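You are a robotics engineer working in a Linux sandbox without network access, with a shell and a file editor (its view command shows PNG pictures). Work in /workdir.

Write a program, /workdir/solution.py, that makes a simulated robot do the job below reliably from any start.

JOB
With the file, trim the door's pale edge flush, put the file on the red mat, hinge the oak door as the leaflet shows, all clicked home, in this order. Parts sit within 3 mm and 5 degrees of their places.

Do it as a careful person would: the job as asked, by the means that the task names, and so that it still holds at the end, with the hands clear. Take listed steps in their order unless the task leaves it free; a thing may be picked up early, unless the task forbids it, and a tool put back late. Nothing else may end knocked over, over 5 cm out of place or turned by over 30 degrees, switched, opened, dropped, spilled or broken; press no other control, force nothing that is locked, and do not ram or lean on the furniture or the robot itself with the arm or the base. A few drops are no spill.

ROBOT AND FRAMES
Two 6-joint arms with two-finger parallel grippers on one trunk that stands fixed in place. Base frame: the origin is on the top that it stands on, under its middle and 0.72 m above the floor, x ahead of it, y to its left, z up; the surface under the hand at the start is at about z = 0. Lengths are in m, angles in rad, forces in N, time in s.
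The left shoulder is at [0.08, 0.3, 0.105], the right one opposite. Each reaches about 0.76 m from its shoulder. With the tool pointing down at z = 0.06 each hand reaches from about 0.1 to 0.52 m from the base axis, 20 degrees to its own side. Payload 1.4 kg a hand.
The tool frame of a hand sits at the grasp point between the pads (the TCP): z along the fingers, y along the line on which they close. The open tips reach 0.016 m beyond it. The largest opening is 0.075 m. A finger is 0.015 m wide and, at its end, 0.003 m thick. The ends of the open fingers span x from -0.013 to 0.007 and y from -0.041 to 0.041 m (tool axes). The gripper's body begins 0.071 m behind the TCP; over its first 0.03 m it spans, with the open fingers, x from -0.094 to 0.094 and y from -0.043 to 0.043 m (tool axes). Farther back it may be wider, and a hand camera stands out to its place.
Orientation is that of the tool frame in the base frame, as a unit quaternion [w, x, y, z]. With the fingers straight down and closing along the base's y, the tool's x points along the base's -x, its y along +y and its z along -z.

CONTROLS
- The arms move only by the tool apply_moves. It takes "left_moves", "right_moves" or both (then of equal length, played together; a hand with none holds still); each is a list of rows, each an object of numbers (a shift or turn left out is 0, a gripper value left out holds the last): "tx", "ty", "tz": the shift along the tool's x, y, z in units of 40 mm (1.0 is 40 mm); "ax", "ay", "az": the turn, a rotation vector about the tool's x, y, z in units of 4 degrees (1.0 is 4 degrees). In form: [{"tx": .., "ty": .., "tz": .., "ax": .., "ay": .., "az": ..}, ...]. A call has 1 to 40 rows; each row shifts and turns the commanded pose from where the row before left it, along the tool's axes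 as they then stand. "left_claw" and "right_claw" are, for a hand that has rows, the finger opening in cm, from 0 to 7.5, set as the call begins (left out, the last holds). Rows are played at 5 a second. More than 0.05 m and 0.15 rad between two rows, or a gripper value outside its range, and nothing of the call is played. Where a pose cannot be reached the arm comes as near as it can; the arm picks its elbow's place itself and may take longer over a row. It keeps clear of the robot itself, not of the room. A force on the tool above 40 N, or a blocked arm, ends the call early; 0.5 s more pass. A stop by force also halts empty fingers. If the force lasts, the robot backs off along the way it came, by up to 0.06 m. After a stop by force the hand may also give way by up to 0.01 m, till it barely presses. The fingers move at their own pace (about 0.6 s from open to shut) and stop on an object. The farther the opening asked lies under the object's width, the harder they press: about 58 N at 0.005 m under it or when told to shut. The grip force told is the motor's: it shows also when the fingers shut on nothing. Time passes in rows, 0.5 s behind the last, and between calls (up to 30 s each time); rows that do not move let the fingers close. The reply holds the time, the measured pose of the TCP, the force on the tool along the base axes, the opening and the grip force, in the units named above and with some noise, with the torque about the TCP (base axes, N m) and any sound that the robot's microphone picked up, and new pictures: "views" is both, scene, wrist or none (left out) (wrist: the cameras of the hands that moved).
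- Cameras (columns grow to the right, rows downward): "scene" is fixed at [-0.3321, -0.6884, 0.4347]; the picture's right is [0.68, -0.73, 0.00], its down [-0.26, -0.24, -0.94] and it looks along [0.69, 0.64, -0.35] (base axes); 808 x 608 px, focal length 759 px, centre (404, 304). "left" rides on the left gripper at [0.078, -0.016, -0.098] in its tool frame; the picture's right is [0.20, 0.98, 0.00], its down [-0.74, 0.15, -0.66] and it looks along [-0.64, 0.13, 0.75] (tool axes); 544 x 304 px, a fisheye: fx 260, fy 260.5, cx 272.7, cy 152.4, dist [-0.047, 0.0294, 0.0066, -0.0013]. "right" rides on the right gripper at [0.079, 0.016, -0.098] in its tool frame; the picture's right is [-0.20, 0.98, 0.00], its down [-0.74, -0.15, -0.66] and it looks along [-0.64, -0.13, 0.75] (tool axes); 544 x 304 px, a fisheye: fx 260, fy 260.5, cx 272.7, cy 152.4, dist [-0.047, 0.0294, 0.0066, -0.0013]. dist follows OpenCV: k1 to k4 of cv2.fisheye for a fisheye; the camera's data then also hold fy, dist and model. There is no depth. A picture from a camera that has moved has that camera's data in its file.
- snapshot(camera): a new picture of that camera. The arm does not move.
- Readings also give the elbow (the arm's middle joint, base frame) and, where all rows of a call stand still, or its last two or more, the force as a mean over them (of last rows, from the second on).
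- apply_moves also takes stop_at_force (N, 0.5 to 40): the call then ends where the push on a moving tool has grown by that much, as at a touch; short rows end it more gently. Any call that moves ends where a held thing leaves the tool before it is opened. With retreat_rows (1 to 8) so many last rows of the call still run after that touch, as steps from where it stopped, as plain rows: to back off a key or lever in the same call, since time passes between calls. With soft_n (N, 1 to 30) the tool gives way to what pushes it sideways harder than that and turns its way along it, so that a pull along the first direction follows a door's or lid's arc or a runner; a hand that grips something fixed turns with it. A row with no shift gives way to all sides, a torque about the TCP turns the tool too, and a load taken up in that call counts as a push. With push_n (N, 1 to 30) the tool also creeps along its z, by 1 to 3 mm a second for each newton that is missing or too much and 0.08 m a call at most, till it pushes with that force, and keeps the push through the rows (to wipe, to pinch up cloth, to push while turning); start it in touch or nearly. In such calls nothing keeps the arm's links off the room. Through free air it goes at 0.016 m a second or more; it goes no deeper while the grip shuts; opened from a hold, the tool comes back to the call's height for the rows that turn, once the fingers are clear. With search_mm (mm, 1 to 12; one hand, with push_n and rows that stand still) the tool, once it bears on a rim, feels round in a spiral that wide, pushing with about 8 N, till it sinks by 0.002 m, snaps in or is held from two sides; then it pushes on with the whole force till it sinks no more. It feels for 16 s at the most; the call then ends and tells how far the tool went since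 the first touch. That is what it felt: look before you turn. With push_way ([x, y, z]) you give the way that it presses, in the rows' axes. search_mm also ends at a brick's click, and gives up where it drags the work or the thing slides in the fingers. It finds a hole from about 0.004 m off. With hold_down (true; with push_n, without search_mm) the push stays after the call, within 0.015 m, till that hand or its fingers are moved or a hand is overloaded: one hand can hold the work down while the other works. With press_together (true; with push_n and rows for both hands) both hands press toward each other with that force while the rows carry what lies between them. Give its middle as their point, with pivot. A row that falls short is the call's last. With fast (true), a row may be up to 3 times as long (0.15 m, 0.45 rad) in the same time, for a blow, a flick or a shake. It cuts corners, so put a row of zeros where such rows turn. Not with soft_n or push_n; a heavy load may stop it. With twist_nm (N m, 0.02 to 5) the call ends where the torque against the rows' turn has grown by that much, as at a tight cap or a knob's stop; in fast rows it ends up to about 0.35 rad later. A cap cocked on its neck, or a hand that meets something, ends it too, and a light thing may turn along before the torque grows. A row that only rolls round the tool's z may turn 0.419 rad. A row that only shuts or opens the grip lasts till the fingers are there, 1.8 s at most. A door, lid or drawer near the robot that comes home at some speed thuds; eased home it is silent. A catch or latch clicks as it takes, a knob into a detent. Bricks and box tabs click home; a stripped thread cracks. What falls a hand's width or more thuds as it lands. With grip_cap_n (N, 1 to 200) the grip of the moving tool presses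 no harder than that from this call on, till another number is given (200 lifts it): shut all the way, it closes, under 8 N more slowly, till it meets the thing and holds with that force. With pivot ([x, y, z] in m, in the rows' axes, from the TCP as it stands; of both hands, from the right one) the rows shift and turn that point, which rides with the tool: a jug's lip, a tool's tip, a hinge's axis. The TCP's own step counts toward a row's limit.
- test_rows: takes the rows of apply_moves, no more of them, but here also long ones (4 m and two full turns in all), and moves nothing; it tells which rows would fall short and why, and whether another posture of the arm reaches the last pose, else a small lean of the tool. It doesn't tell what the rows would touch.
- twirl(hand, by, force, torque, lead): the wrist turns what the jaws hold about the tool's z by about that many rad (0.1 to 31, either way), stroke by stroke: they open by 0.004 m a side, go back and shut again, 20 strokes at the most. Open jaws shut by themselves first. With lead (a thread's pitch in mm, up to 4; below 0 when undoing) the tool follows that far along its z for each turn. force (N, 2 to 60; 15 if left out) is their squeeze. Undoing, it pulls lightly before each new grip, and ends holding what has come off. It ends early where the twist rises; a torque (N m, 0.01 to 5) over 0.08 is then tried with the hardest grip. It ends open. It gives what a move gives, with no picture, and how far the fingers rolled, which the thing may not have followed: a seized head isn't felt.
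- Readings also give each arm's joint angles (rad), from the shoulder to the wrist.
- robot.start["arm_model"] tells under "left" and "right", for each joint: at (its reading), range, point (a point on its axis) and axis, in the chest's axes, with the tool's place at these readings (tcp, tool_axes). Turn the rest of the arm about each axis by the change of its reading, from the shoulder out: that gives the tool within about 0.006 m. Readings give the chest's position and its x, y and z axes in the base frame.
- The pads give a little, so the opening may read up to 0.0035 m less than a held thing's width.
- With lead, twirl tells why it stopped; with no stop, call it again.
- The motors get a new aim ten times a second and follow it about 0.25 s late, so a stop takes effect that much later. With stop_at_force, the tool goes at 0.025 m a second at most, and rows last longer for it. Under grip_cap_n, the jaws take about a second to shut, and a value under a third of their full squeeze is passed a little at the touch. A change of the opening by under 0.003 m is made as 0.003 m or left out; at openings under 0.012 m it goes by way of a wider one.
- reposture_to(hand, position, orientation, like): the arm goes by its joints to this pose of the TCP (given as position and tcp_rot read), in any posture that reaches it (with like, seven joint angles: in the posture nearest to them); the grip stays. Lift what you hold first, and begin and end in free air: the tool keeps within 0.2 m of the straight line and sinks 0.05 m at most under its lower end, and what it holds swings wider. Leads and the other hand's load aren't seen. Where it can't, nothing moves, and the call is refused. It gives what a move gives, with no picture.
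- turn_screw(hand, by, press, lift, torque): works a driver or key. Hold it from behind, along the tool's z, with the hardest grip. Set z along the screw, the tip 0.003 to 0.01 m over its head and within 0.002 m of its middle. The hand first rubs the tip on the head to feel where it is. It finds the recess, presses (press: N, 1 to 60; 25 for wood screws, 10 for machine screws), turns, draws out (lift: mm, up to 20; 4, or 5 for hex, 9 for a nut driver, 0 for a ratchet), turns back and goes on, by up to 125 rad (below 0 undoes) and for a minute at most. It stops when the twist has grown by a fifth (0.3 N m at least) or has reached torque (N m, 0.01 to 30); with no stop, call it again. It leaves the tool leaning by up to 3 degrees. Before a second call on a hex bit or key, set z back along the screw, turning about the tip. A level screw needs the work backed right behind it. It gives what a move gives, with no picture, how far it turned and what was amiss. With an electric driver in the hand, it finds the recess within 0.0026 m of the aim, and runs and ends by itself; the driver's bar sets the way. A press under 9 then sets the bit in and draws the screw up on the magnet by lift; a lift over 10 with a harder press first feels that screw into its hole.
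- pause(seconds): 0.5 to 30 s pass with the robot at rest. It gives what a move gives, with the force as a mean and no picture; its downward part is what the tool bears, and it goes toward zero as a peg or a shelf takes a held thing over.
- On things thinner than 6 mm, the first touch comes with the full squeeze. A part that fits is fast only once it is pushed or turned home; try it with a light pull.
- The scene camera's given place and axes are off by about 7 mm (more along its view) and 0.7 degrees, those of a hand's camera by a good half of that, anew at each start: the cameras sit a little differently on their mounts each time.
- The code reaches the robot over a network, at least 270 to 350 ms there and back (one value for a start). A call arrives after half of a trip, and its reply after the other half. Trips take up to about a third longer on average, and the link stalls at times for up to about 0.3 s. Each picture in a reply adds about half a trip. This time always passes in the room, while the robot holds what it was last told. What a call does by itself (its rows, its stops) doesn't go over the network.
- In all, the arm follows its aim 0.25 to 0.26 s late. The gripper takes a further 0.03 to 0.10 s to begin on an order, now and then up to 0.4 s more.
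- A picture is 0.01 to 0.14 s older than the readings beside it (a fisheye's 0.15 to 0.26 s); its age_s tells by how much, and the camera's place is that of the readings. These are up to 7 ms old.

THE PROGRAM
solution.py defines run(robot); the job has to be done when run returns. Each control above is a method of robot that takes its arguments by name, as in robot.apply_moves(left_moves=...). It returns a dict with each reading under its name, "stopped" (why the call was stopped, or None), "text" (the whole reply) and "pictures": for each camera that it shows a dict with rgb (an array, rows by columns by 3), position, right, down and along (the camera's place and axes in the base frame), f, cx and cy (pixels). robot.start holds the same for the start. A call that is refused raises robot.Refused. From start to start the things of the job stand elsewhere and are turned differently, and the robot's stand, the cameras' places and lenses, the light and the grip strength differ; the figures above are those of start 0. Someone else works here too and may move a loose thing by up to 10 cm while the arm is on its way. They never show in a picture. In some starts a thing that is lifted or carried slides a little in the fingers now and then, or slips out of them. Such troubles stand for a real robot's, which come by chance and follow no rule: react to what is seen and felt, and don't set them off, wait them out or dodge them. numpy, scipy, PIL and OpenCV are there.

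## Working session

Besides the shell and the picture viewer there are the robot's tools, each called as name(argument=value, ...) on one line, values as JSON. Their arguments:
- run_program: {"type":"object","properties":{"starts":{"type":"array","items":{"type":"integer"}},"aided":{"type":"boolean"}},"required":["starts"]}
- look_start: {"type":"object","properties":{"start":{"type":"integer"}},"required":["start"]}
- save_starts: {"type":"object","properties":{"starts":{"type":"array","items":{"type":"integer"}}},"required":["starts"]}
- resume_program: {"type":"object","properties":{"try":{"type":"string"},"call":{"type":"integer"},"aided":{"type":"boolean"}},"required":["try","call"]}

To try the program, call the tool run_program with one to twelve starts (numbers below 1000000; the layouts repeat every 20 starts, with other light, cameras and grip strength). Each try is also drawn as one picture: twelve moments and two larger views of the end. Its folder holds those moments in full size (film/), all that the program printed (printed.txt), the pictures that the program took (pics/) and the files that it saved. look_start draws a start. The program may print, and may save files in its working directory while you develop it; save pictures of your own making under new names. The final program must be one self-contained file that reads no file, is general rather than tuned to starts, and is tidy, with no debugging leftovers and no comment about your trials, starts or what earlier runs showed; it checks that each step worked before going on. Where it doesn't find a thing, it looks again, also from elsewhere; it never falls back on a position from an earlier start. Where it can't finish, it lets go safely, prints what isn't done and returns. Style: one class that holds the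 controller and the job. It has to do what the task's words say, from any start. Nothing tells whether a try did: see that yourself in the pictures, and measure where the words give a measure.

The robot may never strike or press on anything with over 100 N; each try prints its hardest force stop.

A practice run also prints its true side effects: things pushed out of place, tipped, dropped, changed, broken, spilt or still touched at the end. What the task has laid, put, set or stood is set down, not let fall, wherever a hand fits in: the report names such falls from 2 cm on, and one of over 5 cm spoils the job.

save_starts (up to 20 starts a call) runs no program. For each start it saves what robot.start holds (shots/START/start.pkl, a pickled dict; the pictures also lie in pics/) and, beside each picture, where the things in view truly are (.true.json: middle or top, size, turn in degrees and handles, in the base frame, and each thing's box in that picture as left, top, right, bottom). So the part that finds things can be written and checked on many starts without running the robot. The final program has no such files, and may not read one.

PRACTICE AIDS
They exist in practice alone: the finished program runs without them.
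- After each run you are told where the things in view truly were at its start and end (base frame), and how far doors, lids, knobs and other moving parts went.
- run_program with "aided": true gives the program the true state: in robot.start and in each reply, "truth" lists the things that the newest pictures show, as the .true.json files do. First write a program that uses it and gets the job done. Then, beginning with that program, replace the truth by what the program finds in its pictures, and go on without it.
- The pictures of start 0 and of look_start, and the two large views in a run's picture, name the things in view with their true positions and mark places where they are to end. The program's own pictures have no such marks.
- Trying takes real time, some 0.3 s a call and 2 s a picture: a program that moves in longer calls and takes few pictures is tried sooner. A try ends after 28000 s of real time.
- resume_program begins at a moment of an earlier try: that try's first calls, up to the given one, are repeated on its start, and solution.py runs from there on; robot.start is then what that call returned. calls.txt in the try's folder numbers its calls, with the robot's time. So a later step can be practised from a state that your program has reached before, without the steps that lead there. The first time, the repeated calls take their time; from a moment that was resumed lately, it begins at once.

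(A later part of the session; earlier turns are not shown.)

```bash
cd /workdir/dev/src; cat 00_head.py 60_parts.py
```

```text
"""Files the oak door's edge band flush, puts the file back and fits hinges, pins and covers.

All places are in the board's frame: its origin lies on the table under the board's middle,
x points away from the robot and y to its left. Lengths are in m.
"""
import re
from types import SimpleNamespace as Record

import cv2
import numpy as np
from scipy.spatial.transform import Rotation

HANDS = ("left", "right")
EX, EY, EZ = np.eye(3)
ROW_UNITS = np.repeat([0.04, np.radians(4)], 3)

# The job board and what is fixed on it.
BOARD_HALF, BOARD_TOP = (0.175, 0.43), 0.018
MAT_Y, MAT_HALF, MAT_TOP = -0.305, (0.17, 0.118), 0.0205
DOOR_X, DOOR_HALF, DOOR_TOP = -0.05, (0.1, 0.15), 0.05
CUP_X, CUP_Y, CUP_RADIUS = 0.0275, 0.085, 0.0176
HOLE_X, HOLE_Y, HOLE_RADIUS = 0.018, 0.024, 0.00255
HOLDERS = {"hinge": ((-0.12, 0.235), (-0.12, 0.335)),
           "pin": ((0, 0.21), (0, 0.255), (0, 0.3), (0, 0.345)),
           "cover": ((0.075, 0.235), (0.075, 0.285))}
BOARD_BOX = ((-0.175, -0.43, 0), (0.175, 0.43, BOARD_TOP))
DOOR_BOX = ((-0.15, -0.15, 0.032), (0.05, 0.15, DOOR_TOP))
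EDGE_X = DOOR_X - DOOR_HALF[0]

# Where the hands look for loose things: first, and then if something is still missing.
NEAR_SPOTS = ((-0.2, -0.04), (-0.2, 0.15), (-0.2, 0.33), (-0.12, 0.46), (0.04, 0.46), (-0.04, 0.28))
FAR_SPOTS = ((0.08, 0.3), (0.06, 0.58), (-0.12, 0.58), (-0.3, 0.14), (-0.07, 0.08), (0.1, 0.08), (0.1, -0.12),
             (-0.07, -0.12), (-0.22, -0.2), (-0.05, -0.32), (-0.2, -0.45))

# Level places where a part can be set down to take it anew.
RESTING_SPOTS = ((-0.09, 0.09), (-0.09, 0), (-0.09, -0.09), (-0.04, 0.04), (-0.055, 0.2), (-0.05, 0.29), (-0.045, 0.385),
                 (0.05, 0.385), (-0.125, 0.285))

# Maps of heights cover this part of the table, a cell for each millimetre.
MAP_CORNER, MAP_SIZE = np.array([-0.55, -0.75]), (1000, 1600)

# On a hinge, from its cup's middle at the flange's underside: the flange's top and the cover's slot.
FLANGE_TOP, SLOT_X, ARM_TOP = 0.003, 0.0392, 0.022

# The leaflet's parts in their order, and where they sit, from the middle of a cup in the door's top.
SEATS = {"hinge": [(0, 0, 0)], "pin": [(HOLE_X - CUP_X, y, FLANGE_TOP) for y in (-HOLE_Y, HOLE_Y)],
         "cover": [(SLOT_X, 0, ARM_TOP)]}

# On the file, from its middle towards its tip: where it is held, and where its weight acts.
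FILE_GRIP, FILE_BALANCE = -0.045, -0.035

# For each kind of thing: its weight (N), how deep it must have sunk to count as in its hole, and the
# pushes that bring it home (N). A cover sits beyond the door's edge, where a harder push would tip the door.
WEIGHTS = {"file": 2.2, "hinge": 0.5, "pin": 0.0, "cover": 0.0}
SUNK = {"hinge": 0.005, "pin": 0.0022, "cover": 0.003}
PUSHES = {"pin": (18, 22, 26), "cover": (15, 18, 20.5)}

# The part that is held is pushed home only if the upward part of the tool's axis is below this.
UPRIGHT = -0.85

# Grips that cost this much or more serve only to carry a part to a better place.
ROUGH = 2

# The gripper in the tool frame: sections (z, x from, x to, thickness) of a finger, the corner of
# the fingertips that the hand's camera sees, and the point about which a held thing turns.
FINGER = ((0.016, -0.003, 0.006, 0.003), (-0.005, -0.02, 0.006, 0.008), (-0.043, -0.054, 0.006, 0.027),
          (-0.072, -0.085, 0.006, 0.016))
TIP, PINCH = np.array([0.006, 0.0, 0.016]), np.array([0.0, 0.0, 0.011])

# Balls (x, y, z, radius) which the robot keeps apart: on its left half in the base frame, and on the left
# hand and on one of its shut fingers in the tool frame.
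BODY_BALLS = np.array([(62, 300, 101, 62), (68, 374, 41, 33), (67, 224, 42, 35), (54, 301, 48, 49), (12, 7, 34, 38),
                       (10, 8, 89, 19), (-48, -19, 161, 50), (-32, 81, 268, 2)]) / 1000
HAND_BALLS = np.array([(93, -24, -66, 0), (89, -18, -111, 15), (-44, 0, -145, 34), (-49, 0, -183, 36), (-61, 32, -235, 35),
                       (-32, 1, -79, 45), (-1, 43, -76, 5), (-1, -39, -79, 3), (-70, 13, -80, 30), (-75, -25, -77, 23)]) / 1000
FINGER_BALLS = np.array([(-2, -1, 8, 13), (1, 8, -29, 12), (-39, -6, -55, 36), (-84, 17, -61, 14), (0, 19, -58, 12)]) / 1000

# How much wider than a part the fingers open, and the ways in which a held part can shift and turn.
FINGER_ROOM, IN_FINGERS = 0.009, np.array([1, 0, 1, 0, 1, 0])

# The joints: the masses that they carry (kg), their motors' stiffness (N m / rad), the sag of the middle
# four that readings miss, under the arm's weight and under a push (rad / N m), how far friction lets them
# trail their aim, and half the first one's play.
LINK_MASSES = np.array([1.47, 0.98, 0.47, 0.4, 0.6])
STIFFNESS = np.array([80.0, 80.0, 80.0, 10.0, 10.0, 10.0])
SAG = np.array([0.001, 0.0027, 0.014, 0.03])
GIVE = np.array([0.0007, 0.0002, 0.006, 0.0135])
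TRAIL = np.radians([0.17, 0.47, 0.42, 0.22, 0.25, 0.25])
PLAY = np.radians(0.12)

    # ------------------------------------------------------------------ finding things

    def table_grid(self, height):
        """Points 2 mm apart, at that height over table, board and door."""
        grid = plane_grid(np.arange(-0.4, 0.22, 0.002), np.arange(-0.6, 0.7, 0.002), 0.0)
        grid[..., 2] = cv2.morphologyEx(height_under(self.floor, grid), cv2.MORPH_CLOSE, np.ones((23, 23))) + height
        return grid

    def fit_near(self, shape, views, spot, spread, hints=()):
        """The best pose of a part near spot in the views, and the share of its edges that they confirm."""
        windows = [make_window(view, spot, shape.radius + 1.5 * spread + 0.004) for view in views]
        count, fits = int(2000 + spread ** 2 * 1e7), []
        starts = [rest_guesses(shape, rest, spot, spread, count, self.floor, self.random) for rest in shape.rests]
        for frames in starts + [hint[None] for hint in hints]:
            fits.append(fit_shape(shape, windows, frames, lambda tried: rest_cost(shape, tried, self.floor), self.random))
        frame, score = max(fits, key=lambda fit: fit[1])
        return levelled(shape, frame), score / len(windows) / shape.table[..., 6].sum(-1).mean()

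    def fit_again(self, shape, view, frame, freedom, spread, boxes=(BOARD_BOX, DOOR_BOX)):
        """Like fit_near, for one view of a part that can have moved only a little, in the ways that freedom allows."""
        window = make_window(view, apply(frame, shape.middle), shape.radius + 3 * spread, boxes)
        scale, middle = np.repeat([1, 1 / (shape.radius + 0.006)], 3) * spread, frame @ pose(shape.middle)
        whole = max(edge_match(shape, window, frame[None], 2)[1][0], 0.3 * shape.table[..., 6].sum(-1).mean())

        def cost(tried):
            off = length(twist_between(middle, tried @ pose(shape.middle)) / scale)
            return 0.06 * whole * np.sqrt(off ** 2 + 0.03)

        twists = self.random.normal(size=(1500, 6)) * scale * freedom * self.random.random((1500, 1)) * 1.5
        best, _ = fit_shape(shape, [window], nudged(middle, twists) @ pose(-shape.middle), cost, self.random, freedom)
        return best, fit_score(shape, [window], best[None], 2)[0] / whole

    def fit_file(self, views):
        """The file's pose, by its black handle and grey blade, and how well they show."""
        grid = self.table_grid(0.008)
        marks = sum(file_marks(view, grid) for view in views)
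        marks = cv2.GaussianBlur((marks[..., :2] - 0.35 * marks[..., 2:]) / np.maximum(marks[..., 2:], 1), (0, 0), 2.5)
        along = np.arange(-0.182, 0.16, 0.008)
        wanted = np.c_[np.select([along < -0.086, along < -0.06], [1, -2], -0.1), 0.6 * (along > -0.07)]
        handles = grid[::2, ::2][widened(marks[..., 0], 15)[::2, ::2] > 0.1]
        if not len(handles):
            return None, 0
        tried = np.c_[handles[self.random.integers(len(handles), size=32000), :2], self.random.uniform(0, 2 * np.pi, 32000)]
        for scatter in (0.012, 0.006, 0.003, 0.0015, 0.0007):
            ways = np.c_[np.cos(tried[:, 2]), np.sin(tried[:, 2])]
            points = tried[:, None, :2] + (along[:, None] + 0.135) * ways[:, None]
            scores = (sample(marks, (points - grid[0, 0, :2])[..., ::-1] / 0.002) * wanted).sum((1, 2))
            best = tried[np.argsort(-scores)[:40]]
            tried = np.repeat(best, 200, 0) + self.random.normal(size=(8000, 3)) * scatter * (1, 1, 6)
        x, y, yaw = best[0]
        spot = (x + 0.127 * np.cos(yaw), y + 0.127 * np.sin(yaw), 0)
        return laid_file(self.shapes["file"], spot, np.degrees(yaw), self.floor), scores.max() / wanted.clip(0).sum() / 0.65

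    def known(self, name):
        return [part for part in self.parts if part.shape.name == name]

    def missing(self, name):
        return len(self.known(name)) < (1 if name == "file" else len(HOLDERS[name]))

    def forget(self, part):
        self.parts = [other for other in self.parts if other is not part]

    def is_free(self, spot, margin, without=None):
        """Whether spot lies clear of the known things, the robot's own feet and the leaflets."""
        taken = any(length(apply(part.pose, points) - spot).min() < margin for part in self.parts if part is not without
                    for points in [part.shape.middle] + [solid.points for solid in part.shape.solids])
        on_plate = any((np.abs(spot - self.foot(hand))[:2] < (0.045, 0.108)).all() for hand in HANDS)
        return not (taken or on_plate or spot[0] > 0.17 or apply(self.board, spot)[0] < 0.06)

    def candidates(self, shape, views):
        """Poses in which the views may show such a part, the likeliest first."""
        if shape.name == "file":
            frame, share = self.fit_file(views)
            return [frame] if share > 0.18 else []
        grid, spread = self.table_grid(0.012), 0.028 if shape.name == "hinge" else 0.011
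        patches = [patch for view in views for patch in blobs(view, grid, 1 if shape.name == "pin" else -1)]
        homes = [pose((*middle, BOARD_TOP)) for middle in HOLDERS[shape.name]]
        spots = [(apply(frame, shape.middle), 0.002, [frame]) for frame in homes]
        for _, spot in sorted(patches, key=lambda patch: -patch[0]):
            if all(length(spot - other) > spread for other, _, hints in spots if not hints) and self.is_free(spot, 0.011):
                spots.append((spot, spread, []))
        fits = []
        for spot, reach, hints in spots[:16]:
            shown = [in_sight(view, ring(spot + 0.006 * EZ, 0.014, 8)[0]).mean() for view in views]
            near = sorted((length(view.frame[:3, 3] - spot) / shown[i], i) for i, view in enumerate(views) if shown[i] > 0.3)
            near = [views[i] for distance, i in near[:3] if distance < 1.35 * near[0][0]]
            if near and not any(length(apply(frame, shape.middle) - spot) < shape.radius for share, frame in fits if share > 0.2):
                frame, share = self.fit_near(shape, near, spot, reach, hints)
                if share > 0 and not hints:
                    frame, share = self.fit_near(shape, near, apply(frame, shape.middle), 0.008, [frame])
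                fits.append((share, frame))
        return [frame for share, frame in sorted(fits, key=lambda fit: -fit[0]) if share > 0.09]

    def examine(self, part):
        """Settles a loose thing's pose by close views from two sides; tells whether it is there."""
        shape, spot = part.shape, apply(part.pose, part.shape.middle)
        if shape.name == "file":
            views = self.views_of(apply(part.pose, -0.09 * EX), (-20, 20), 0.27)
            frame, share = self.fit_file(views) if views else (None, 0)
        else:
            views = self.views_of(spot, (-45, 45), 0.18)
            frame, share = self.fit_near(shape, views, spot, 0.008, [part.pose]) if views else (None, 0)
        self.note("examine", part, frame, share)
        if share < (0.14 if shape.name == "pin" else 0.2):
            return part.in_hole
        moved = apply(frame, shape.middle) - spot
        part.in_hole &= length(moved[:2]) < 0.004 and frame[2, 2] > 0.985
        part.trusted &= length(moved) < 0.004
        part.pose, part.sharp = frame, shape.name == "file" or part.in_hole or self.is_free(spot + moved, 0.005, part)
        return part.sharp

    def search(self, names, spots, swerves):
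        """Looks at spots, and adds those of the missing things that show there."""
        if not any(map(self.missing, names)):
            return
        spots = [np.r_[spot[:2], height_under(self.floor, np.array(spot)) + 0.01] for spot in spots]
        views = [view for spot in spots for view in self.views_of(spot, swerves, 0.25)]
        for name in filter(self.missing, names if views else ()):
            shape, tried = self.shapes[name], []
            for frame in self.candidates(shape, views):
                spot = apply(frame, shape.middle)
                if self.missing(name) and self.is_free(spot, 0.006) and all(length(spot - other) > 0.008 for other in tried):
                    part = Record(shape=shape, pose=frame, sharp=False, trusted=False, in_hole=False, seated=False, in_hand=None)
                    self.parts.append(part)
                    tried.append(spot)
                    if not self.examine(part):
                        self.forget(part)

    def find(self, names, spot=None):
        """Looks for what is missing: round spot, where such things are kept, and then all over."""
        if spot is not None:
            self.search(names, [spot], (-50, 0, 50))
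        self.search(names, [(-0.05, MAT_Y)] if names == ["file"] else NEAR_SPOTS, (0,))
        for swerve in (35, -35):
            self.search(names, NEAR_SPOTS[::-1], (swerve,))
            self.search(names, FAR_SPOTS, (-swerve / 2,))

    def find_again(self, part, spot):
        self.forget(part)
        self.find([part.shape.name], spot)

    def note(self, *a):
        pass
```

```bash
cd /workdir/dev/src; cat 70_handling.py
```

```text
    # ------------------------------------------------------------------ choosing grips

    def grip_costs(self, hand, shape, frames, room, most=3):
        """The cost of each grip (up to a cost of its own of most) on each pose of a part, and the twin which gives it."""
        frames, grips = frames[:, None] @ shape.twins, shape.grips
        closing, along = (frames[..., 2, :3] @ grips.frames[:, :3, axis].T for axis in (1, 2))
        level = np.abs(closing) < np.where((np.arange(len(frames)) == 0)[:, None, None] | (grips.costs > 3), 0.55, 0.1)
        state, twin, grip = np.nonzero((along < -0.62) & level & (grips.costs <= most))
        costs = np.full(along.shape, np.inf)
        costs[state, twin, grip] = self.pose_costs(hand, frames[state, twin] @ grips.frames[grip],
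                                                   grips.widths[grip] + FINGER_ROOM, room)
        costs += 3 * np.abs(closing)
        return costs.min(1), costs.argmin(1)

    def resting_poses(self, part):
        """Poses in which a part can be left for a new grip, and what each one costs."""
        shape, frames, costs = part.shape, [], []
        spots = [(CUP_X, CUP_Y), (CUP_X, -CUP_Y)] if shape.name == "hinge" else RESTING_SPOTS
        for x, y in spots if shape.name != "file" else ():
            if self.is_free(np.array([x, y, height_under(self.floor, np.array([x, y])) + 0.01]), 0.025, part):
                for rest, cost in zip(shape.rests, shape.rest_costs):
                    yaws = np.arange(0.0, 360 / (len(shape.twins) if abs(rest[2, 2]) > 0.99 else 1), 15)
                    frames += list(dropped(shape, pose((x, y, 0), turn_about(EZ, yaws) @ rest), self.floor))
                    costs += [cost] * len(yaws)
        return frames, costs

    def plan(self, part, seat, resting, most=3):
        """The next stage of a part's cheapest way to seat: by which hand and grip, from which twin, to where."""
        shape, room = part.shape, self.room(part)
        frames, extra = self.resting_poses(part) if resting else ([], [])
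        frames, extra = np.array([part.pose, seat] + frames), np.array([np.inf, 0] + extra)
        costs, twins = map(np.array, zip(*(self.grip_costs(hand, shape, frames, room, most) for hand in HANDS)))
        costs[:, 1, shape.grips.costs >= ROUGH] = np.inf
        left = np.where(extra == 0, 0, np.inf)
        for _ in range(4):
            onward = costs + (left + extra)[:, None]
            whole = costs + onward.min(1, keepdims=True) + shape.grips.costs
            left = np.where(extra == 0, 0, whole.min((0, 2)))
        side, grip = np.unravel_index(whole[:, 0].argmin(), whole[:, 0].shape)
        state = onward[side, :, grip].argmin()
        return Record(cost=left[0], hand=HANDS[side], grip=grip, twin=shape.twins[twins[side, 0, grip]],
                      target=frames[state] @ shape.twins[twins[side, state, grip]], final=state == 1)

    def best_plan(self, part, seat):
        """A plan without a new grip on the way if that is easy, and with awkward grips only if nothing else does."""
        for resting, most, easy in ((False, 3, 4), (True, 3, 10), (True, 9, np.inf)):
            plan = self.plan(part, seat, resting, most)
            if plan.cost < easy:
                break
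        return plan

    # ------------------------------------------------------------------ taking and leaving things

    def pick(self, hand, part, grip):
        """Takes a thing by that grip and, unless it stands in its hole, lifts it; tells whether it is in the hand."""
        shape, arm = part.shape, self.arms[hand]
        frame, width = shape.grips.frames[grip], shape.grips.widths[grip]
        opening, tool = width + (0.025 if shape.name == "file" else FINGER_ROOM), part.pose @ frame
        if not self.travel(hand, backed_off(tool, 0.03), claw=opening, picture=True):
            self.shunned.append((hand, tool))
            return False
        freedom = np.array([1, 1, 0, 0, 0, len(shape.twins) < 3])
        found, share = self.fit_again(shape, self.look(hand), part.pose, freedom, 0.006 if shape.name == "file" else 0.0025)
        self.note("hover", part, found, share)
        part.sharp = False
        if share > 0.08:
            part.pose = found if len(shape.twins) < 3 else pose(found[:3, 3], part.pose[:3, :3])
        elif not part.trusted:
            part.trusted = True
            return False
        part.trusted = False
        tool = part.pose @ frame
        if self.move(hand, backed_off(tool, 0.012), backed_off(tool, 0.001), step=0.012, rest=1):
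            self.settle(hand, tool, 0.0007, 3)
            self.send(hand, [], 1, rest=5, claw=0)
            part.width, part.grip = width, inverse(frame)
            slip = twist_between(part.grip, inverse(self.tool(hand)) @ part.pose)
            arm.held, part.in_hand = part, nudged(part.grip, slip * IN_FINGERS)
            part.taken, arm.side = part.in_hand, None
            self.note("shut", part, hand, tool)
            part.in_hole &= self.holds(hand) and self.opening(hand) < width + 0.002
            if part.in_hole:
                return True
            if self.holds(hand) and self.opening(hand) < width + 0.002:
                self.move(hand, shifted(self.tool(hand), 0.022 * EZ), step=0.01, rest=2)
                if self.tool(hand)[2, 3] > tool[2, 3] + 0.01:
                    return self.holds(hand)
        self.shunned.append((hand, tool))
        self.let_go(hand, opening)
        return False

    def holds(self, hand):
        part = self.arms[hand].held
        return part is not None and bool(self.opening(hand) > part.width - 0.0055)

    def held_pose(self, hand):
        return self.tool(hand) @ self.arms[hand].held.in_hand

    def let_go(self, hand, opening):
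        """Eases the hand, opens it and takes it up and away."""
        arm = self.arms[hand]
        if self.holds(hand):
            arm.held.pose = self.held_pose(hand)
        if arm.held is not None:
            arm.held.in_hand, arm.held = None, None
        self.press(hand, TIP, self.tool(hand), np.zeros(3), rest=2)
        self.send(hand, [], 1, rest=5, claw=opening)
        tool = self.tool(hand)
        self.move(hand, backed_off(tool, 0.012), backed_off(tool, 0.03), step=0.008)

    def check_grip(self, hand):
        """Looks where the hand is, and how a hinge or the file sits in it; the fingers hide smaller parts."""
        part, view = self.arms[hand].held, self.look(hand)
        close = Record(**dict(vars(view), frame=self.mount(hand)))
        if part.shape.name in ("file", "hinge"):
            part.creep, found, share = best_turn(part.shape, close, PINCH, EY, part.taken, np.arange(-30, 30.1, 1))
            if part.shape.name == "hinge":
                found, share = self.fit_again(part.shape, close, found, IN_FINGERS, 0.002, ())
            self.note("in hand", part, found, share)
            part.in_hand = found if share > 0.06 or part.shape.name == "file" else part.in_hand
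        return view

    def hover(self, hand, frame):
        """Brings the held thing to frame, checked by a look; returns the last view, or None if it cannot."""
        part, view = self.arms[hand].held, None
        for go in (self.travel, self.move, self.move):
            options = dict(picture=True) if go == self.travel else dict(picture=True, rest=2)
            if not go(hand, frame @ inverse(part.in_hand), **options) or not self.holds(hand):
                self.shunned += [(hand, frame @ inverse(part.in_hand))] * self.holds(hand)
                return None
            view = self.check_grip(hand)
            miss = twist_between(frame, self.held_pose(hand))
            if length(miss[:3]) < 0.006 and length(miss[3:]) < 0.07:
                break
        return view

    def bear(self, hand, frame, forces, **options):
        """Presses with the held thing's lowest point, which is meant to be as in frame."""
        part = self.arms[hand].held
        lowest = part.in_hand[:3, 3] + part.in_hand[:3, 2] * part.shape.corners[:, 2].min() * (frame[2, 2] > 0.9)
        return self.press(hand, lowest, frame @ inverse(part.in_hand), forces, **options) and self.holds(hand)

    def put_down(self, hand, frame):
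        """Sets the held thing down on level ground; tells whether it got there."""
        part = self.arms[hand].held
        if not self.holds(hand) or self.hover(hand, shifted(frame, 0.012 * EZ)) is None:
            return False
        if not self.move(hand, shifted(frame, 0.001 * EZ) @ inverse(part.in_hand), step=0.005):
            return False
        self.bear(hand, frame, np.outer((2.5, 4), -EZ), rest=2)
        self.let_go(hand, part.width + FINGER_ROOM + 0.004)
        return True

    # ------------------------------------------------------------------ putting parts into their holes

    def rub(self, hand, frame, way, reach, lines=(0, 0), slack=0.0):
        """Three strokes of the held part, to reach along way from frame and back, which go across from line to line.

        Slack is how much farther the arm has to aim than the part is to go. Returns the part's offset from frame.
        """
        axes, sides = np.array([way, np.cross(EZ, way), EZ]), np.repeat((1, -1, 1), 4)
        path = np.c_[sides * (reach * np.tile((-0.3, 0.4, 1, 1), 3) + slack), np.linspace(*lines, 12), 0 * sides]
        self.bear(hand, shifted(frame, path @ axes), np.outer(1.5 * sides, way) - 4.5 * EZ)
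        return self.held_pose(hand)[:3, 3] - frame[:3, 3]

    def correct_grip(self, hand, error):
        """Takes it that the held part is not where it seems to be, but error short of that."""
        self.arms[hand].held.in_hand = inverse(self.tool(hand)) @ shifted(self.held_pose(hand), -error)

    def seek_hole(self, hand, mouth, way):
        """Feels for the hole with the held part, whose pose at the hole's mouth is given; tells whether it sank in.

        A pin is first set down beside its hole, which shows how far it stands out of the fingers.
        """
        part, across = self.arms[hand].held, np.cross(EZ, way)
        start = shifted(mouth, -0.004 * way * (part.shape.name == "pin"))
        if not self.move(hand, shifted(start, -0.001 * EZ) @ inverse(part.in_hand), step=0.006):
            return False
        if part.shape.name == "pin":
            self.bear(hand, start, np.outer((3, 5.5), -EZ), rest=1, picture=True)
            self.look(hand)
            self.note("touch", hand, start)
            self.correct_grip(hand, (self.held_pose(hand)[:3, 3] - start[:3, 3]) * EZ)
        lead, slack, lines = np.zeros(3), 0.0, np.array([-0.6, 0.6, 1.8, -0.6, -1.8, -3, 0, 2, 3.2, 4.4, 0, -3, -4.4]) / 1000
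        for count, (line, next_line) in enumerate(zip(lines, lines[1:])):
            side, reach = (-1) ** count, min(0.002 + 0.001 * count, 0.004)
            miss = self.rub(hand, shifted(mouth, lead), side * way, reach, (side * line, side * next_line), slack) + lead
            self.note("rub", hand, mouth, way, (side * reach, next_line), slack, lead)
            if self.clicked or not self.holds(hand) or length(miss[:2]) > 0.011:
                return self.clicked
            if miss[2] < -SUNK[part.shape.name]:
                back = self.rub(hand, shifted(mouth, miss), -side * way, 0.002)
                self.note("back", back * 1000)
                self.correct_grip(hand, (miss + back / 2) * (1, 1, 0))
                return self.clicked or length(back[:2]) < 0.0045 and length((miss + back / 2)[:2]) < 0.0065
            error = (miss - side * reach * way - next_line * across) * (1, 1, 0)
            slack = np.clip(slack - 0.4 * side * error @ way, -0.002, 0.005)
            lead = np.clip(lead - 0.6 * error + 0.25 * (error @ way) * way, -0.006, 0.006)
        return False

    def shake(self, hand, frame, way, force):
        """Shakes the held part about frame, quickly along way and slowly across it, and looks where it then is."""
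        k = np.arange(21)
        quick = force * (-1) ** (k // 2) * np.clip(np.minimum((k - 1) / 4, (20 - k) / 5), 0, 1)
        slow, down = force * np.sin(np.pi * k / 10), np.interp(k, (14, 20), (4.5, 7))
        self.bear(hand, frame, np.c_[quick, slow, down] @ np.array([way, np.cross(EZ, way), -EZ]), rest=1, picture=True)
        drift = self.held_pose(hand)[:3, 3] - frame[:3, 3]
        self.check_grip(hand)
        self.note("shake", hand, frame, drift)

    def push_home(self, hand, name, spot, tool):
        """Pushes down ever harder with that spot of the tool until the part clicks, and eases off again."""
        for force in PUSHES[name]:
            if self.clicked or not self.press(hand, spot, tool, np.outer(force - np.array([6, 3, 0]), -EZ), rest=3):
                break
            self.note("push", hand, tool, force)
        self.press(hand, spot, tool, np.outer((12, 7, 3), -EZ), rest=1)

    def work_home(self, hand, seat, way):
        """Shakes the held part down its hole and pushes it, unless the tool leans too far; tells whether it sits."""
        part = self.arms[hand].held
        for swing in (1.2, 1.7):
            if self.clicked or not self.holds(hand):
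                break
            level = 0 if part.shape.name == "hinge" else max(self.held_pose(hand)[2, 3] - seat[2, 3], 0)
            self.shake(hand, shifted(seat, level * EZ), way, swing)
            frame = self.held_pose(hand)
            if part.shape.name == "hinge":
                if length(frame[:3, 3] - seat[:3, 3]) < 0.004 and frame[2, 2] > np.cos(np.radians(5)):
                    return self.holds(hand)
            elif self.clicked or self.tool(hand)[2, 2] > UPRIGHT:
                break
            else:
                tool = pose(frame[:3, 3], seat[:3, :3]) @ inverse(part.in_hand)
                self.push_home(hand, part.shape.name, part.in_hand[:3, 3], tool)
        return self.clicked

    def tap_home(self, part, seat):
        """Pushes with shut fingertips on a part that stands in its hole; tells whether it clicked."""
        top = seat[:3, 3] + part.shape.corners[:, 2].max() * EZ - 0.005 * EX * (part.shape.name == "cover")
        plan = self.plan(part, seat, False)
        hand, rotation = plan.hand, (plan.target @ part.shape.grips.frames[plan.grip])[:3, :3]
        tip = TIP - 0.0045 * (1 + np.clip(10 * rotation[2, 0], -1, 1)) * EX
        tool = pose(top + 0.004 * EZ, rotation) @ pose(-tip)
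        for swing in (0.8, 1.6):
            if self.clicked or not np.isfinite(plan.cost) or not self.travel(hand, shifted(tool, 0.018 * EZ), claw=0, picture=True):
                break
            self.look(hand)
            self.settle(hand, shifted(tool, 0.008 * EZ), 0.001, 2)
            k = np.arange(14)
            rub = swing * np.c_[(-1) ** (k // 2), (-1) ** (k // 3), 0 * k] * (k < 12)[:, None]
            touched = self.move(hand, tool, step=0.004) and self.press(hand, tip, tool, rub - 7 * EZ, rest=1)
            miss = apply(self.tool(hand), tip) - top
            self.note("tap", miss * 1000)
            if touched and length(miss[:2]) < 0.005 and miss[2] > -0.003:
                self.push_home(hand, part.shape.name, tip, tool)
            self.move(hand, shifted(tool, 0.025 * EZ), step=0.01)
        return self.clicked

    def withdraw(self, hand):
        k = np.arange(11)
        frames = shifted(self.held_pose(hand), np.outer(k, 0.0015 * EZ))
        part, forces = self.arms[hand].held, np.c_[0.7 * (-1) ** k, 0.7 * (-1) ** (k // 2), 2 + 0 * k] * (k < 8)[:, None]
        self.press(hand, part.in_hand[:3, 3], frames @ inverse(part.in_hand), forces)

    def insert(self, hand, seat):
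        """Puts the held part into its hole and home; tells whether it sits. A part that is stuck is never pulled."""
        part = self.arms[hand].held
        name, again, self.clicked = part.shape.name, part.in_hole, False
        cup = np.array([CUP_X, np.sign(seat[1, 3]) * CUP_Y, seat[2, 3]])
        way = EX if name == "hinge" else unit(seat[:3, 3] - cup)
        for _ in range(3):
            if not again:
                mouth = shifted(seat, -part.shape.corners[:, 2].min() * EZ)
                view = self.hover(hand, shifted(mouth, 0.009 * EZ))
                yaw = self.hinge_yaw(view, cup[1]) if view and name == "pin" else 0.0
                if view is None or yaw is None:
                    return False
                mouth = shifted(mouth, (turn_about(EZ, yaw) - np.eye(3)) @ (seat[:3, 3] - cup))
            if again or self.seek_hole(hand, mouth, way):
                home, upright = self.work_home(hand, seat, way), self.tool(hand)[2, 2] < UPRIGHT
                if home or name != "hinge":
                    self.let_go(hand, part.width + FINGER_ROOM)
                    part.pose, part.in_hole = seat, name != "hinge"
                    return home or (upright or again) and self.tap_home(part, seat)
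            if not self.holds(hand):
                return False
            self.withdraw(hand)
        return False

    def hinge_yaw(self, view, y):
        """How far the hinge in the cup at y is turned (degrees); None if it has to be seated anew."""
        cup = np.array([CUP_X, y, DOOR_TOP])
        hinge = min(self.known("hinge"), key=lambda hinge: length(hinge.pose[:3, 3] - cup))
        if any(pin.seated and length(pin.pose[:3, 3] - cup) < 0.04 for pin in self.known("pin")):
            return 0.0
        yaw, hinge.pose, share = best_turn(hinge.shape, view, cup, EZ, pose(cup), np.arange(-70, 70.1, 0.5))
        self.note("yaw", y, yaw, share)
        hinge.seated = abs(yaw) < 12 and share > 0.05
        return yaw if hinge.seated else None
```

```bash
cd /workdir/dev/src; cat 80_job.py
```

```text
    # ------------------------------------------------------------------ the job

    def put_aside(self, hand):
        """Leaves what the hand holds on the nearest free place; looks for it if it has slipped out."""
        part, spot = self.arms[hand].held, self.tool(hand)[:3, 3]
        if part is None:
            return
        frames = np.array([part.pose] + self.resting_poses(part)[0])
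        costs = self.pose_costs(hand, frames @ inverse(part.in_hand), part.width + FINGER_ROOM, self.room())
        costs += 10 * length(frames[:, :3, 3] - spot) + 2 * length(twist_between(self.held_pose(hand), frames)[:, 3:])
        for frame in frames[np.argsort(costs)[:3]]:
            if self.holds(hand) and self.leave(hand, frame):
                return
        spot = self.tool(hand)[:3, 3]
        self.let_go(hand, 0.06)
        self.find_again(part, spot)

    def leave(self, hand, frame):
        in_cup = self.arms[hand].held.shape.name == "hinge" and frame[2, 3] > DOOR_TOP - 0.003
        return self.insert(hand, frame) if in_cup else self.put_down(hand, frame)

    def advance(self, part, seat):
        """Takes a loose thing one stage on its way to seat, and leaves the hand empty; tells whether it is there."""
        if not part.sharp and not self.examine(part):
            self.find_again(part, part.pose[:3, 3])
            return False
        if part.in_hole:
            height, part.pose = np.clip(part.pose[2, 3] - seat[2, 3], 0.003, 0.008), seat
            plan = self.plan(part, seat, False)
            part.pose, plan.twin = shifted(plan.target, height * EZ), np.eye(4)
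        else:
            plan = self.best_plan(part, seat)
        self.note("plan", part, plan)
        if not np.isfinite(plan.cost):
            part.sharp = False
            return False
        part.pose = part.pose @ plan.twin
        done = self.pick(plan.hand, part, plan.grip)
        if done and plan.final and part.shape.name != "file":
            part.seated = done = self.insert(plan.hand, plan.target)
        elif done:
            done = self.leave(plan.hand, plan.target)
        self.put_aside(plan.hand)
        return done and plan.final

    def hinge_door(self):
        """Fits hinges, pins and covers in the leaflet's order; returns what is not done."""
        seats = [Record(name=name, pose=pose(np.add((CUP_X, y, DOOR_TOP), offset)), part=None, tries=0)
                 for name, offsets in SEATS.items() for y in (-CUP_Y, CUP_Y) for offset in offsets]
        while True:
            empty = [seat for seat in seats if not any(
                part.seated and length(part.pose[:3, 3] - seat.pose[:3, 3]) < 0.005 for part in self.known(seat.name))]
            if not empty:
                return None
            seat = min((seat for seat in empty if seat.name == empty[0].name), key=lambda seat: seat.tries // 8)
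            if all(part.seated for part in self.known(seat.name)):
                self.find([seat.name])
            loose = [part for part in self.known(seat.name) if not part.seated]
            if not loose or seat.tries >= 16:
                return f"not every {seat.name} is fitted, and the steps after that are left"
            if not any(part is seat.part for part in loose):
                seat.part = min(loose, key=lambda part: self.plan(part, seat.pose, False).cost)
            seat.tries += 1
            self.advance(seat.part, seat.pose)

    def proud_places(self):
        """Where along the door's edge the pale band still stands over the top, or could not be seen."""
        ys = np.arange(-0.144, 0.145, 0.002)
        ridges, distances = np.ones(len(ys)), np.full(len(ys), 0.26)
        for y, swerve in ((-0.1, 10), (0, 20), (0.1, 25), (-0.12, -10), (0.12, -10), (-0.05, 30), (0.05, -20)):
            if (distances[np.abs(ys - y) < 0.05] >= 0.26).any():
                for view in self.views_of(np.array([EDGE_X, y, DOOR_TOP]), (swerve,), 0.18, True):
                    ridge, seen = ridge_heights(view, ys)
                    distance = length(np.stack(np.broadcast_arrays(EDGE_X, ys, DOOR_TOP), 1) - view.frame[:3, 3])
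                    nearer = seen & (distance < distances)
                    ridges[nearer], distances[nearer] = ridge[nearer], distance[nearer]
        self.note("ridges", ridges)
        return ys[np.convolve(ridges > 0.13, np.ones(9), "same") >= 7]

    def stroke_costs(self, in_hand, ends, room):
        """For strokes between the ends at each of several yaws: their cost, and the file's poses at the ends."""
        yaws, short, ys = combinations(np.arange(-27.5, 76, 5), (0, 0.01, 0.02, 0.03), ends)
        frames = shifted(filing_pose(ys, yaws), -np.outer(short, EY))
        costs = self.pose_costs("right", frames @ inverse(in_hand), 0.025, room) + 300 * short
        costs += np.abs(yaws - 45) / 80 + (np.clip(yaws - 52, 0, None) / 15) ** 2
        handle = self.shapes["file"].outline[self.shapes["file"].outline[:, 0] < FILE_GRIP - 0.02]
        costs[gap_under(room[2], apply(frames, handle)) < 0.002] = np.inf
        return costs.reshape(-1, len(ends)).sum(1), frames.reshape(-1, len(ends), 4, 4)

    def filing_grip(self, file, stretches):
        """The grip, from the handle's side, that suits both the file as it lies and the strokes; None if none does."""
        grips, room = file.shape.grips, self.room(file)
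        costs = self.grip_costs("right", file.shape, file.pose[None], room)[0][0]
        usable = np.flatnonzero(np.isfinite(costs) & (grips.frames[:, 0, 0] < 0) & (abs(grips.frames[:, 0, 2] - 0.4) < 0.15))
        totals = [costs[grip] + sum(min(self.stroke_costs(inverse(grips.frames[grip]), ends, room)[0].min(), 50)
                                    for ends in stretches) + 30 * abs(grips.frames[grip, 0, 2] - 0.42) for grip in usable]
        return usable[np.argmin(totals)] if totals else None

    def file_stretch(self, ends):
        """Draws the held file to and fro over a stretch of the edge; tells whether the grip was still fit for it."""
        file = self.arms["right"].held
        costs, frames = self.stroke_costs(file.in_hand, ends, self.room())
        first, last = frames[costs.argmin()]
        self.note("stretch", ends, heading(first), costs.min())
        if not np.isfinite(costs.min()) or self.hover("right", shifted(first, 0.015 * EZ)) is None:
            return self.holds("right")
        if abs(file.creep) > 8:
            return False
        shares, pulls = np.array([(0, 1 / 3, 2 / 3, 1, 1, 1, 2 / 3, 1 / 3, 0, 0), (1, 1, 1, 1, 0.7, -1, -1, -1, -1, -0.7)])
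        contact, stroke = apply(file.in_hand, filing_contact(heading(first))), last[:3, 3] - first[:3, 3]
        start, pull, sound = first @ inverse(file.in_hand), 2.6, True
        self.move("right", start, step=0.008)
        for trips in [1, 1, 1] + [3] * round(0.24 / length(stroke)):
            tools = shifted(start, np.outer(np.tile(shares, trips), stroke))
            forces = np.outer(np.tile(pulls, trips), pull * EY) + (0.6, 0, -6.5)
            sound = self.press("right", contact, tools, forces) and self.holds("right")
            miss = self.held_pose("right")[:3, 3] - first[:3, 3]
            self.note("stroked", first, pull)
            if not sound or abs(miss[2]) > 0.007:
                self.shunned.append(("right", start))
                sound = False
                break
            start, pull = shifted(start, -0.6 * miss[0] * EX), np.clip(pull + 100 * miss[1], 1.5, 4)
        if self.holds("right"):
            self.move("right", shifted(self.tool("right"), 0.012 * EZ), step=0.01)
        return sound

    def find_file(self):
        """The file, where it was just seen; None if it is nowhere."""
        for _ in range(3):
            self.find(["file"])
            for file in self.known("file"):
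                if file.sharp or self.examine(file):
                    return file
                self.find_again(file, file.pose[:3, 3])
        return None

    def trim_edge(self):
        """Files the edge flush; returns what is not done."""
        bounds = np.linspace(-DOOR_HALF[1], DOOR_HALF[1], 7)
        todo = stretches = [(first - 0.005, last + 0.005) for first, last in zip(bounds, bounds[1:])]
        for _ in range(20):
            file = self.find_file()
            if file is None:
                return "the file was not found"
            grip = self.filing_grip(file, todo)
            if grip is None:
                self.advance(file, self.file_place)
            elif self.pick("right", file, grip):
                while todo and self.file_stretch(todo[0]):
                    todo = todo[1:]
                self.put_down("right", self.file_place)
            self.put_aside("right")
            if not todo:
                places = self.proud_places()
                todo = [ends for ends in stretches if ((places > ends[0] + 0.004) & (places < ends[1] - 0.004)).any()]
            if not todo:
                return None
        return "the edge is not flush all along"

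    def put_file_back(self):
        """Makes sure that the file lies on the mat; returns what is not done."""
        for _ in range(8):
            for file in self.known("file"):
                file.sharp = False
            file = self.find_file()
            if file is None:
                return "the file was not found again"
            if (np.abs(twist_between(self.file_place, file.pose)) < (0.022, 0.028, 0.006, 0.2, 0.06, 0.2)).all():
                return None
            self.advance(file, self.file_place)
        return "the file is not on the mat"

    def do_job(self):
        """Returns what is not done, or None."""
        if not self.get_bearings():
            return "the job board was not found"
        self.search(list(HOLDERS), NEAR_SPOTS, (0,))
        trouble = self.trim_edge() or self.put_file_back()
        if trouble:
            return trouble + ", so the door is not hinged"
        self.find(list(HOLDERS))
        return self.hinge_door() or self.put_file_back()

    def run(self):
        try:
            trouble = self.do_job()
        except self.robot.Refused as refusal:
            trouble = f"the robot refused a move ({refusal})"
        for hand in sorted(HANDS, key=lambda hand: self.arms[hand].parked):
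            self.put_aside(hand)
            if self.arms[hand].sighted:
                self.park(hand)
        print(f"Not done: {trouble}." if trouble else "The edge is flush, the file is on the mat and the door is hinged.")


def run(robot):
    DoorJob(robot).run()
```

```bash
cd /workdir/dev/src; cat 40_arms.py 45_moves.py
```

```text
class DoorJob:
    """The controller of both arms and the job that they do."""

    def __init__(self, robot):
        self.robot = robot
        self.reading = robot.start
        self.random = np.random.default_rng(0)
        self.board = np.eye(4)
        self.arms = {hand: self.make_arm(hand) for hand in HANDS}
        for hand, arm in self.arms.items():
            arm.aim = self.read_joints(hand)
        self.shapes, self.gripper, self.floor = make_shapes(), make_gripper(), make_floor()
        self.file_place = laid_file(self.shapes["file"], (0, MAT_Y, 0), 30.0, self.floor)
        self.parts, self.shunned, self.clicked = [], [], False

    # ------------------------------------------------------------------ the arms

    def make_arm(self, hand):
        """An arm's nominal chain with all joints at zero, and the errors that pictures will tell.

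        They are: its base's shift (3), joint offsets (6), joint sag (4), the camera's turn (3), its base's lean (2).
        """
        start = self.robot.start
        model, used = start["arm_model"][hand], [0, 1, 3, 4, 5, 6]
        chest = pose(start["chest position"], squared_up(np.array(start["chest axes"]).T))
        spread = np.r_[0.02, 0.02, 0.002, [0.03, 0.02, 0.03, 0.03, 0.03, 0.03], 0.4 * SAG, [0.007] * 3, 0.005, 0.008]
        arm = Record(used=used, limits=np.array(model["range"])[used],
                     points=apply(chest, np.array(model["point"])[used]),
                     axes=unit(np.array(model["axis"])[used]) @ chest[:3, :3].T,
                     tool=chest @ pose(model["tcp"], squared_up(np.array(model["tool_axes"]).T)),
                     mount=inverse(self.read_pose(hand)) @ make_view(start["pictures"][hand]).frame,
                     errors=np.r_[np.zeros(9), SAG, np.zeros(4), -0.015], doubt=np.diag(spread ** 2),
                     local=np.eye(4), play=0.0, strain=0.0, side=None, tips=[], sighted=False, parked=False, held=None)
        arm.tool, arm.points, arm.axes = self.chain(arm, -np.array(model["at"])[used])
        return arm

    def read_pose(self, hand):
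        w, x, y, z = self.reading[hand + "_tcp_rot"]
        return pose(self.reading[hand + "_position"], Rotation.from_quat([x, y, z, w]).as_matrix())

    def read_joints(self, hand):
        """The joint angles, sharpened by the tool's pose, which is told more finely."""
        arm = self.arms[hand]
        joints = np.array(self.reading[hand + "_joint angles"])[arm.used]
        tool, points, axes = self.chain(arm, joints)
        slopes = np.vstack([np.cross(axes, tool[:3, 3] - points).T / 1e-4, axes.T / 1e-3, np.eye(6) / 1e-3])
        miss = twist_between(tool, self.read_pose(hand)) / np.repeat([1e-4, 1e-3], 3)
        return joints + np.linalg.lstsq(slopes, np.r_[miss, np.zeros(6)], rcond=None)[0]

    def opening(self, hand):
        return self.reading[hand + "_grip_width"]

    @staticmethod
    def chain(arm, joints):
        """The tool's pose and the joints' points and axes in the base frame."""
        rotations = turn(arm.axes * joints[..., None])
        frames = pose(arm.points - (rotations @ arm.points[..., None])[..., 0], rotations)
        for i in range(1, 6):
            frames[..., i, :, :] = frames[..., i - 1, :, :] @ frames[..., i, :, :]
        points, axes = ((frames[..., :3, :3] @ vectors[..., None])[..., 0] for vectors in (arm.points, arm.axes))
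        return frames[..., 5, :, :] @ arm.tool, points + frames[..., :3, 3], axes

    @staticmethod
    def unchain(arm, tool):
        """The joint angles for a tool pose in the base frame: elbow up, the wrist ahead of the base."""
        base, shoulder, elbow, hand = arm.points[:4]
        wrist = np.array([arm.points[5, 0], base[1], arm.points[5, 2]])
        motion, mirror = tool @ inverse(arm.tool), np.diag([1, np.sign(base[1]), 1])
        way = (apply(motion, wrist) - base) @ mirror
        bearing = np.arctan2(way[..., 1], way[..., 0])
        rest = turn_about(EZ, -np.degrees(bearing)) @ mirror @ motion[..., :3, :3] @ mirror
        pitch = np.arctan2(-rest[..., 0, 1], -rest[..., 2, 1]) % (2 * np.pi)
        out = np.hypot(way[..., 0], way[..., 1]) + base[0] - shoulder[0] - length(wrist - hand) * np.sin(pitch)
        up = way[..., 2] + base[2] - shoulder[2] - length(wrist - hand) * np.cos(pitch)
        upper, fore = length(elbow - shoulder), length(hand - elbow)
        bend = np.arccos(np.clip((out ** 2 + up ** 2 - upper ** 2 - fore ** 2) / (2 * upper * fore), -1, 1))
        lean = np.arctan2(out, up) - np.arctan2(fore * np.sin(bend), upper + fore * np.cos(bend))
        bend = bend - np.arctan2(hand[0] - elbow[0], hand[2] - elbow[2])
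        return np.stack([-bearing, lean, bend, pitch - lean - bend, np.arccos(np.clip(rest[..., 1, 1], -1, 1)),
                         np.arctan2(-rest[..., 1, 0], rest[..., 1, 2])], -1)

    def loads(self, arm, joints):
        """Gravity's torque on each joint."""
        tool, points, axes = self.chain(arm, joints)
        ends = np.concatenate([points[..., 2:5, :], points[..., 4:, :]], -2)
        ends[..., 4, :] += 0.04 * tool[..., :3, 2]
        carried = np.triu(np.ones((6, 5)), -1) * LINK_MASSES
        levers = carried @ (points[..., 1:, :] + ends) / 2 - carried.sum(1)[:, None] * points
        return -9.81 * (axes[..., 0] * levers[..., 1] - axes[..., 1] * levers[..., 0])

    def true_chain(self, hand, joints):
        """Like chain, but with the arm's errors, in the board's frame."""
        arm = self.arms[hand]
        bent = joints + arm.errors[3:9] + np.r_[0, arm.errors[9:13], 0] * self.loads(arm, joints)
        tool, points, axes = self.chain(arm, bent + np.eye(6)[0] * arm.play)
        frame = self.base_frame(hand)
        return frame @ tool, apply(frame, points), axes @ frame[:3, :3].T

    def base_frame(self, hand):
        arm = self.arms[hand]
        lean = pose(arm.points[0], turn(np.r_[arm.errors[16:], 0])) @ pose(-arm.points[0])
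        return shifted(inverse(self.board) @ lean, arm.errors[:3])

    def foot(self, hand):
        """Where the arm stands on the table."""
        return apply(self.base_frame(hand), self.arms[hand].points[0]) * (1, 1, 0)

    def tool(self, hand):
        """Where the tool truly is: the arm's model, and what the last picture added to it."""
        arm = self.arms[hand]
        return self.true_chain(hand, self.read_joints(hand) - arm.strain)[0] @ arm.local

    def mount(self, hand):
        arm = self.arms[hand]
        return pose(TIP, turn(arm.errors[13:16])) @ pose(-TIP) @ arm.mount

    def solve(self, hand, target, rounds=3):
        """The joint readings that bring the tool to target; slack tells whether the arm can take them."""
        arm, back = self.arms[hand], inverse(self.base_frame(hand))
        wanted = self.unchain(arm, back @ target @ inverse(arm.local))
        joints = wanted - arm.errors[3:9]
        for _ in range(rounds):
            change = wanted - self.unchain(arm, back @ self.true_chain(hand, joints)[0])
            joints = joints + np.clip(change, -0.05, 0.05) * (wanted[..., 2:3] > 0.3)
        return joints

    def slack(self, hand, joints):
        """The angle left to the nearest joint limit, or to a stretched elbow."""
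        limits = self.arms[hand].limits
        return np.minimum(np.minimum(joints - limits[:, 0], limits[:, 1] - joints).min(-1), joints[..., 2] - 0.4)

    # ------------------------------------------------------------------ moves

    def send(self, hand, aims, step, rest=0, claw=None, picture=False, **options):
        """Leads the arm's aim through these joint angles; tells whether all rows ran."""
        arm = self.arms[hand]
        poses = [self.chain(arm, arm.aim)[0]]
        for arm.aim in aims:
            twist = twist_between(poses[-1], self.chain(arm, arm.aim)[0])
            count = int(np.ceil(max(length(twist[:3]) / step, length(twist[3:]) / 0.14, 1e-6)))
            poses += list(nudged(poses[-1], np.outer(np.arange(1, count + 1) / count, twist)))
        poses = np.array(poses + poses[-1:] * rest)
        twists = twist_between(np.eye(4), inverse(poses[:-1]) @ poses[1:])
        rows = [dict(zip(("tx", "ty", "tz", "ax", "ay", "az"), row)) for row in (twists / ROW_UNITS).round(5).tolist()]
        if claw is not None:
            options[hand + "_claw"] = float(np.clip(claw * 100, 0, 7.5))
        for first in range(0, len(rows), 40):
            views = "wrist" if picture and first + 40 >= len(rows) else "none"
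            before = self.read_joints(hand)
            self.reading = self.robot.apply_moves(**{hand + "_moves": rows[first:first + 40]}, views=views, **options)
            arm.play = np.clip(arm.play + before[0] - self.read_joints(hand)[0], -PLAY, PLAY)
            self.listen(self.reading)
            short = re.search(r"\(row (\d+):.*?short by ([\d.]+) m and ([\d.]+) rad", self.reading["text"])
            if self.reading["stopped"]:
                arm.aim = self.read_joints(hand)
                return False
            if short:
                row = first + int(short[1]) - 1
                sizes = length(twists[row].reshape(2, 3))
                missed = min(np.max(np.array(short.groups()[1:], float) / (sizes + 1e-4)), 1)
                arm.aim = self.unchain(arm, poses[row] @ nudged(np.eye(4), twists[row] * (1 - missed)))
                return False
        return True

    def listen(self, reply):
        self.clicked |= bool(re.search(r"heard:.*(snap|click)", reply["text"]))

    def torques(self, hand, joints, spot=PINCH, forces=0):
        """What the joints need to carry the held thing and to make these forces at the tool's spot."""
        held = self.arms[hand].held
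        tools, points, axes = self.true_chain(hand, joints)
        forces = forces + EZ * (WEIGHTS[held.shape.name] if held else 0)
        return (np.cross(axes, apply(tools, spot)[..., None, :] - points) @ forces[..., None])[..., 0]

    def astray(self, hand):
        """After a free move: how much farther the aim lies from the joints than friction and load explain."""
        arm, joints = self.arms[hand], self.read_joints(hand)
        return arm.aim - joints - arm.side * TRAIL - self.torques(hand, joints) / STIFFNESS

    def follow(self, hand, path, step, **options):
        """Takes the arm through free air along these joint readings, leading each joint by its friction."""
        arm, here, aims = self.arms[hand], self.read_joints(hand), []
        side, rest = (0, 0) if arm.side is None else (arm.side, self.astray(hand))
        play = arm.play
        for there in path:
            share = np.clip((there - here) / np.radians(0.1), -1, 1)
            side, play = side * (1 - abs(share)) + share, play * (1 - abs(share[0])) - share[0] * PLAY
            rest = rest * np.clip(1.3 - np.abs(there - here).max() / 0.05, 0, 1)
            aims.append(there + side * TRAIL + rest + np.eye(6)[0] * (arm.play - play))
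            here = there
        done = self.send(hand, aims + self.torques(hand, np.array(path)) / STIFFNESS, step, **options)
        arm.strain, arm.side = 0.0, side if done else None
        return done

    def move(self, hand, *targets, step=0.03, **options):
        """Straight moves from target to target."""
        path = self.solve(hand, np.array(targets))
        return self.slack(hand, path).min() > 0 and self.follow(hand, path, step, **options)

    def swing(self, hand, *stations, **options):
        """A move by the joints, through the joint readings of stations."""
        path, here = [], self.read_joints(hand)
        for there in stations:
            count = int(np.ceil(max(np.abs(there - here).max() / 0.09, 1)))
            path += list(np.linspace(here, there, count + 1)[1:])
            here = there
        return self.follow(hand, path, 0.045, **options)

    def press(self, hand, spot, targets, forces, **options):
        """A row for each tool pose and force: the joints' give makes that force at the tool's spot."""
        joints = self.solve(hand, targets)
        if self.slack(hand, joints).min() < 0:
            return False
        torques = self.torques(hand, joints, spot, forces).reshape(-1, 6)
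        strains = torques * np.r_[0, GIVE, 0]
        self.arms[hand].strain, self.arms[hand].side = strains[-1], None
        return self.send(hand, joints + torques / STIFFNESS + strains, 0.03, **options)

    def settle(self, hand, target, within=0.0005, tries=5):
        """Works the tool to target against the joints' friction; tells by how much it misses."""
        for attempt in range(tries + 1):
            miss = twist_between(self.tool(hand), target)
            off = max(length(miss[:3]), 0.04 * length(miss[3:]))
            if off < within or attempt == tries or not self.move(hand, target):
                return off
```

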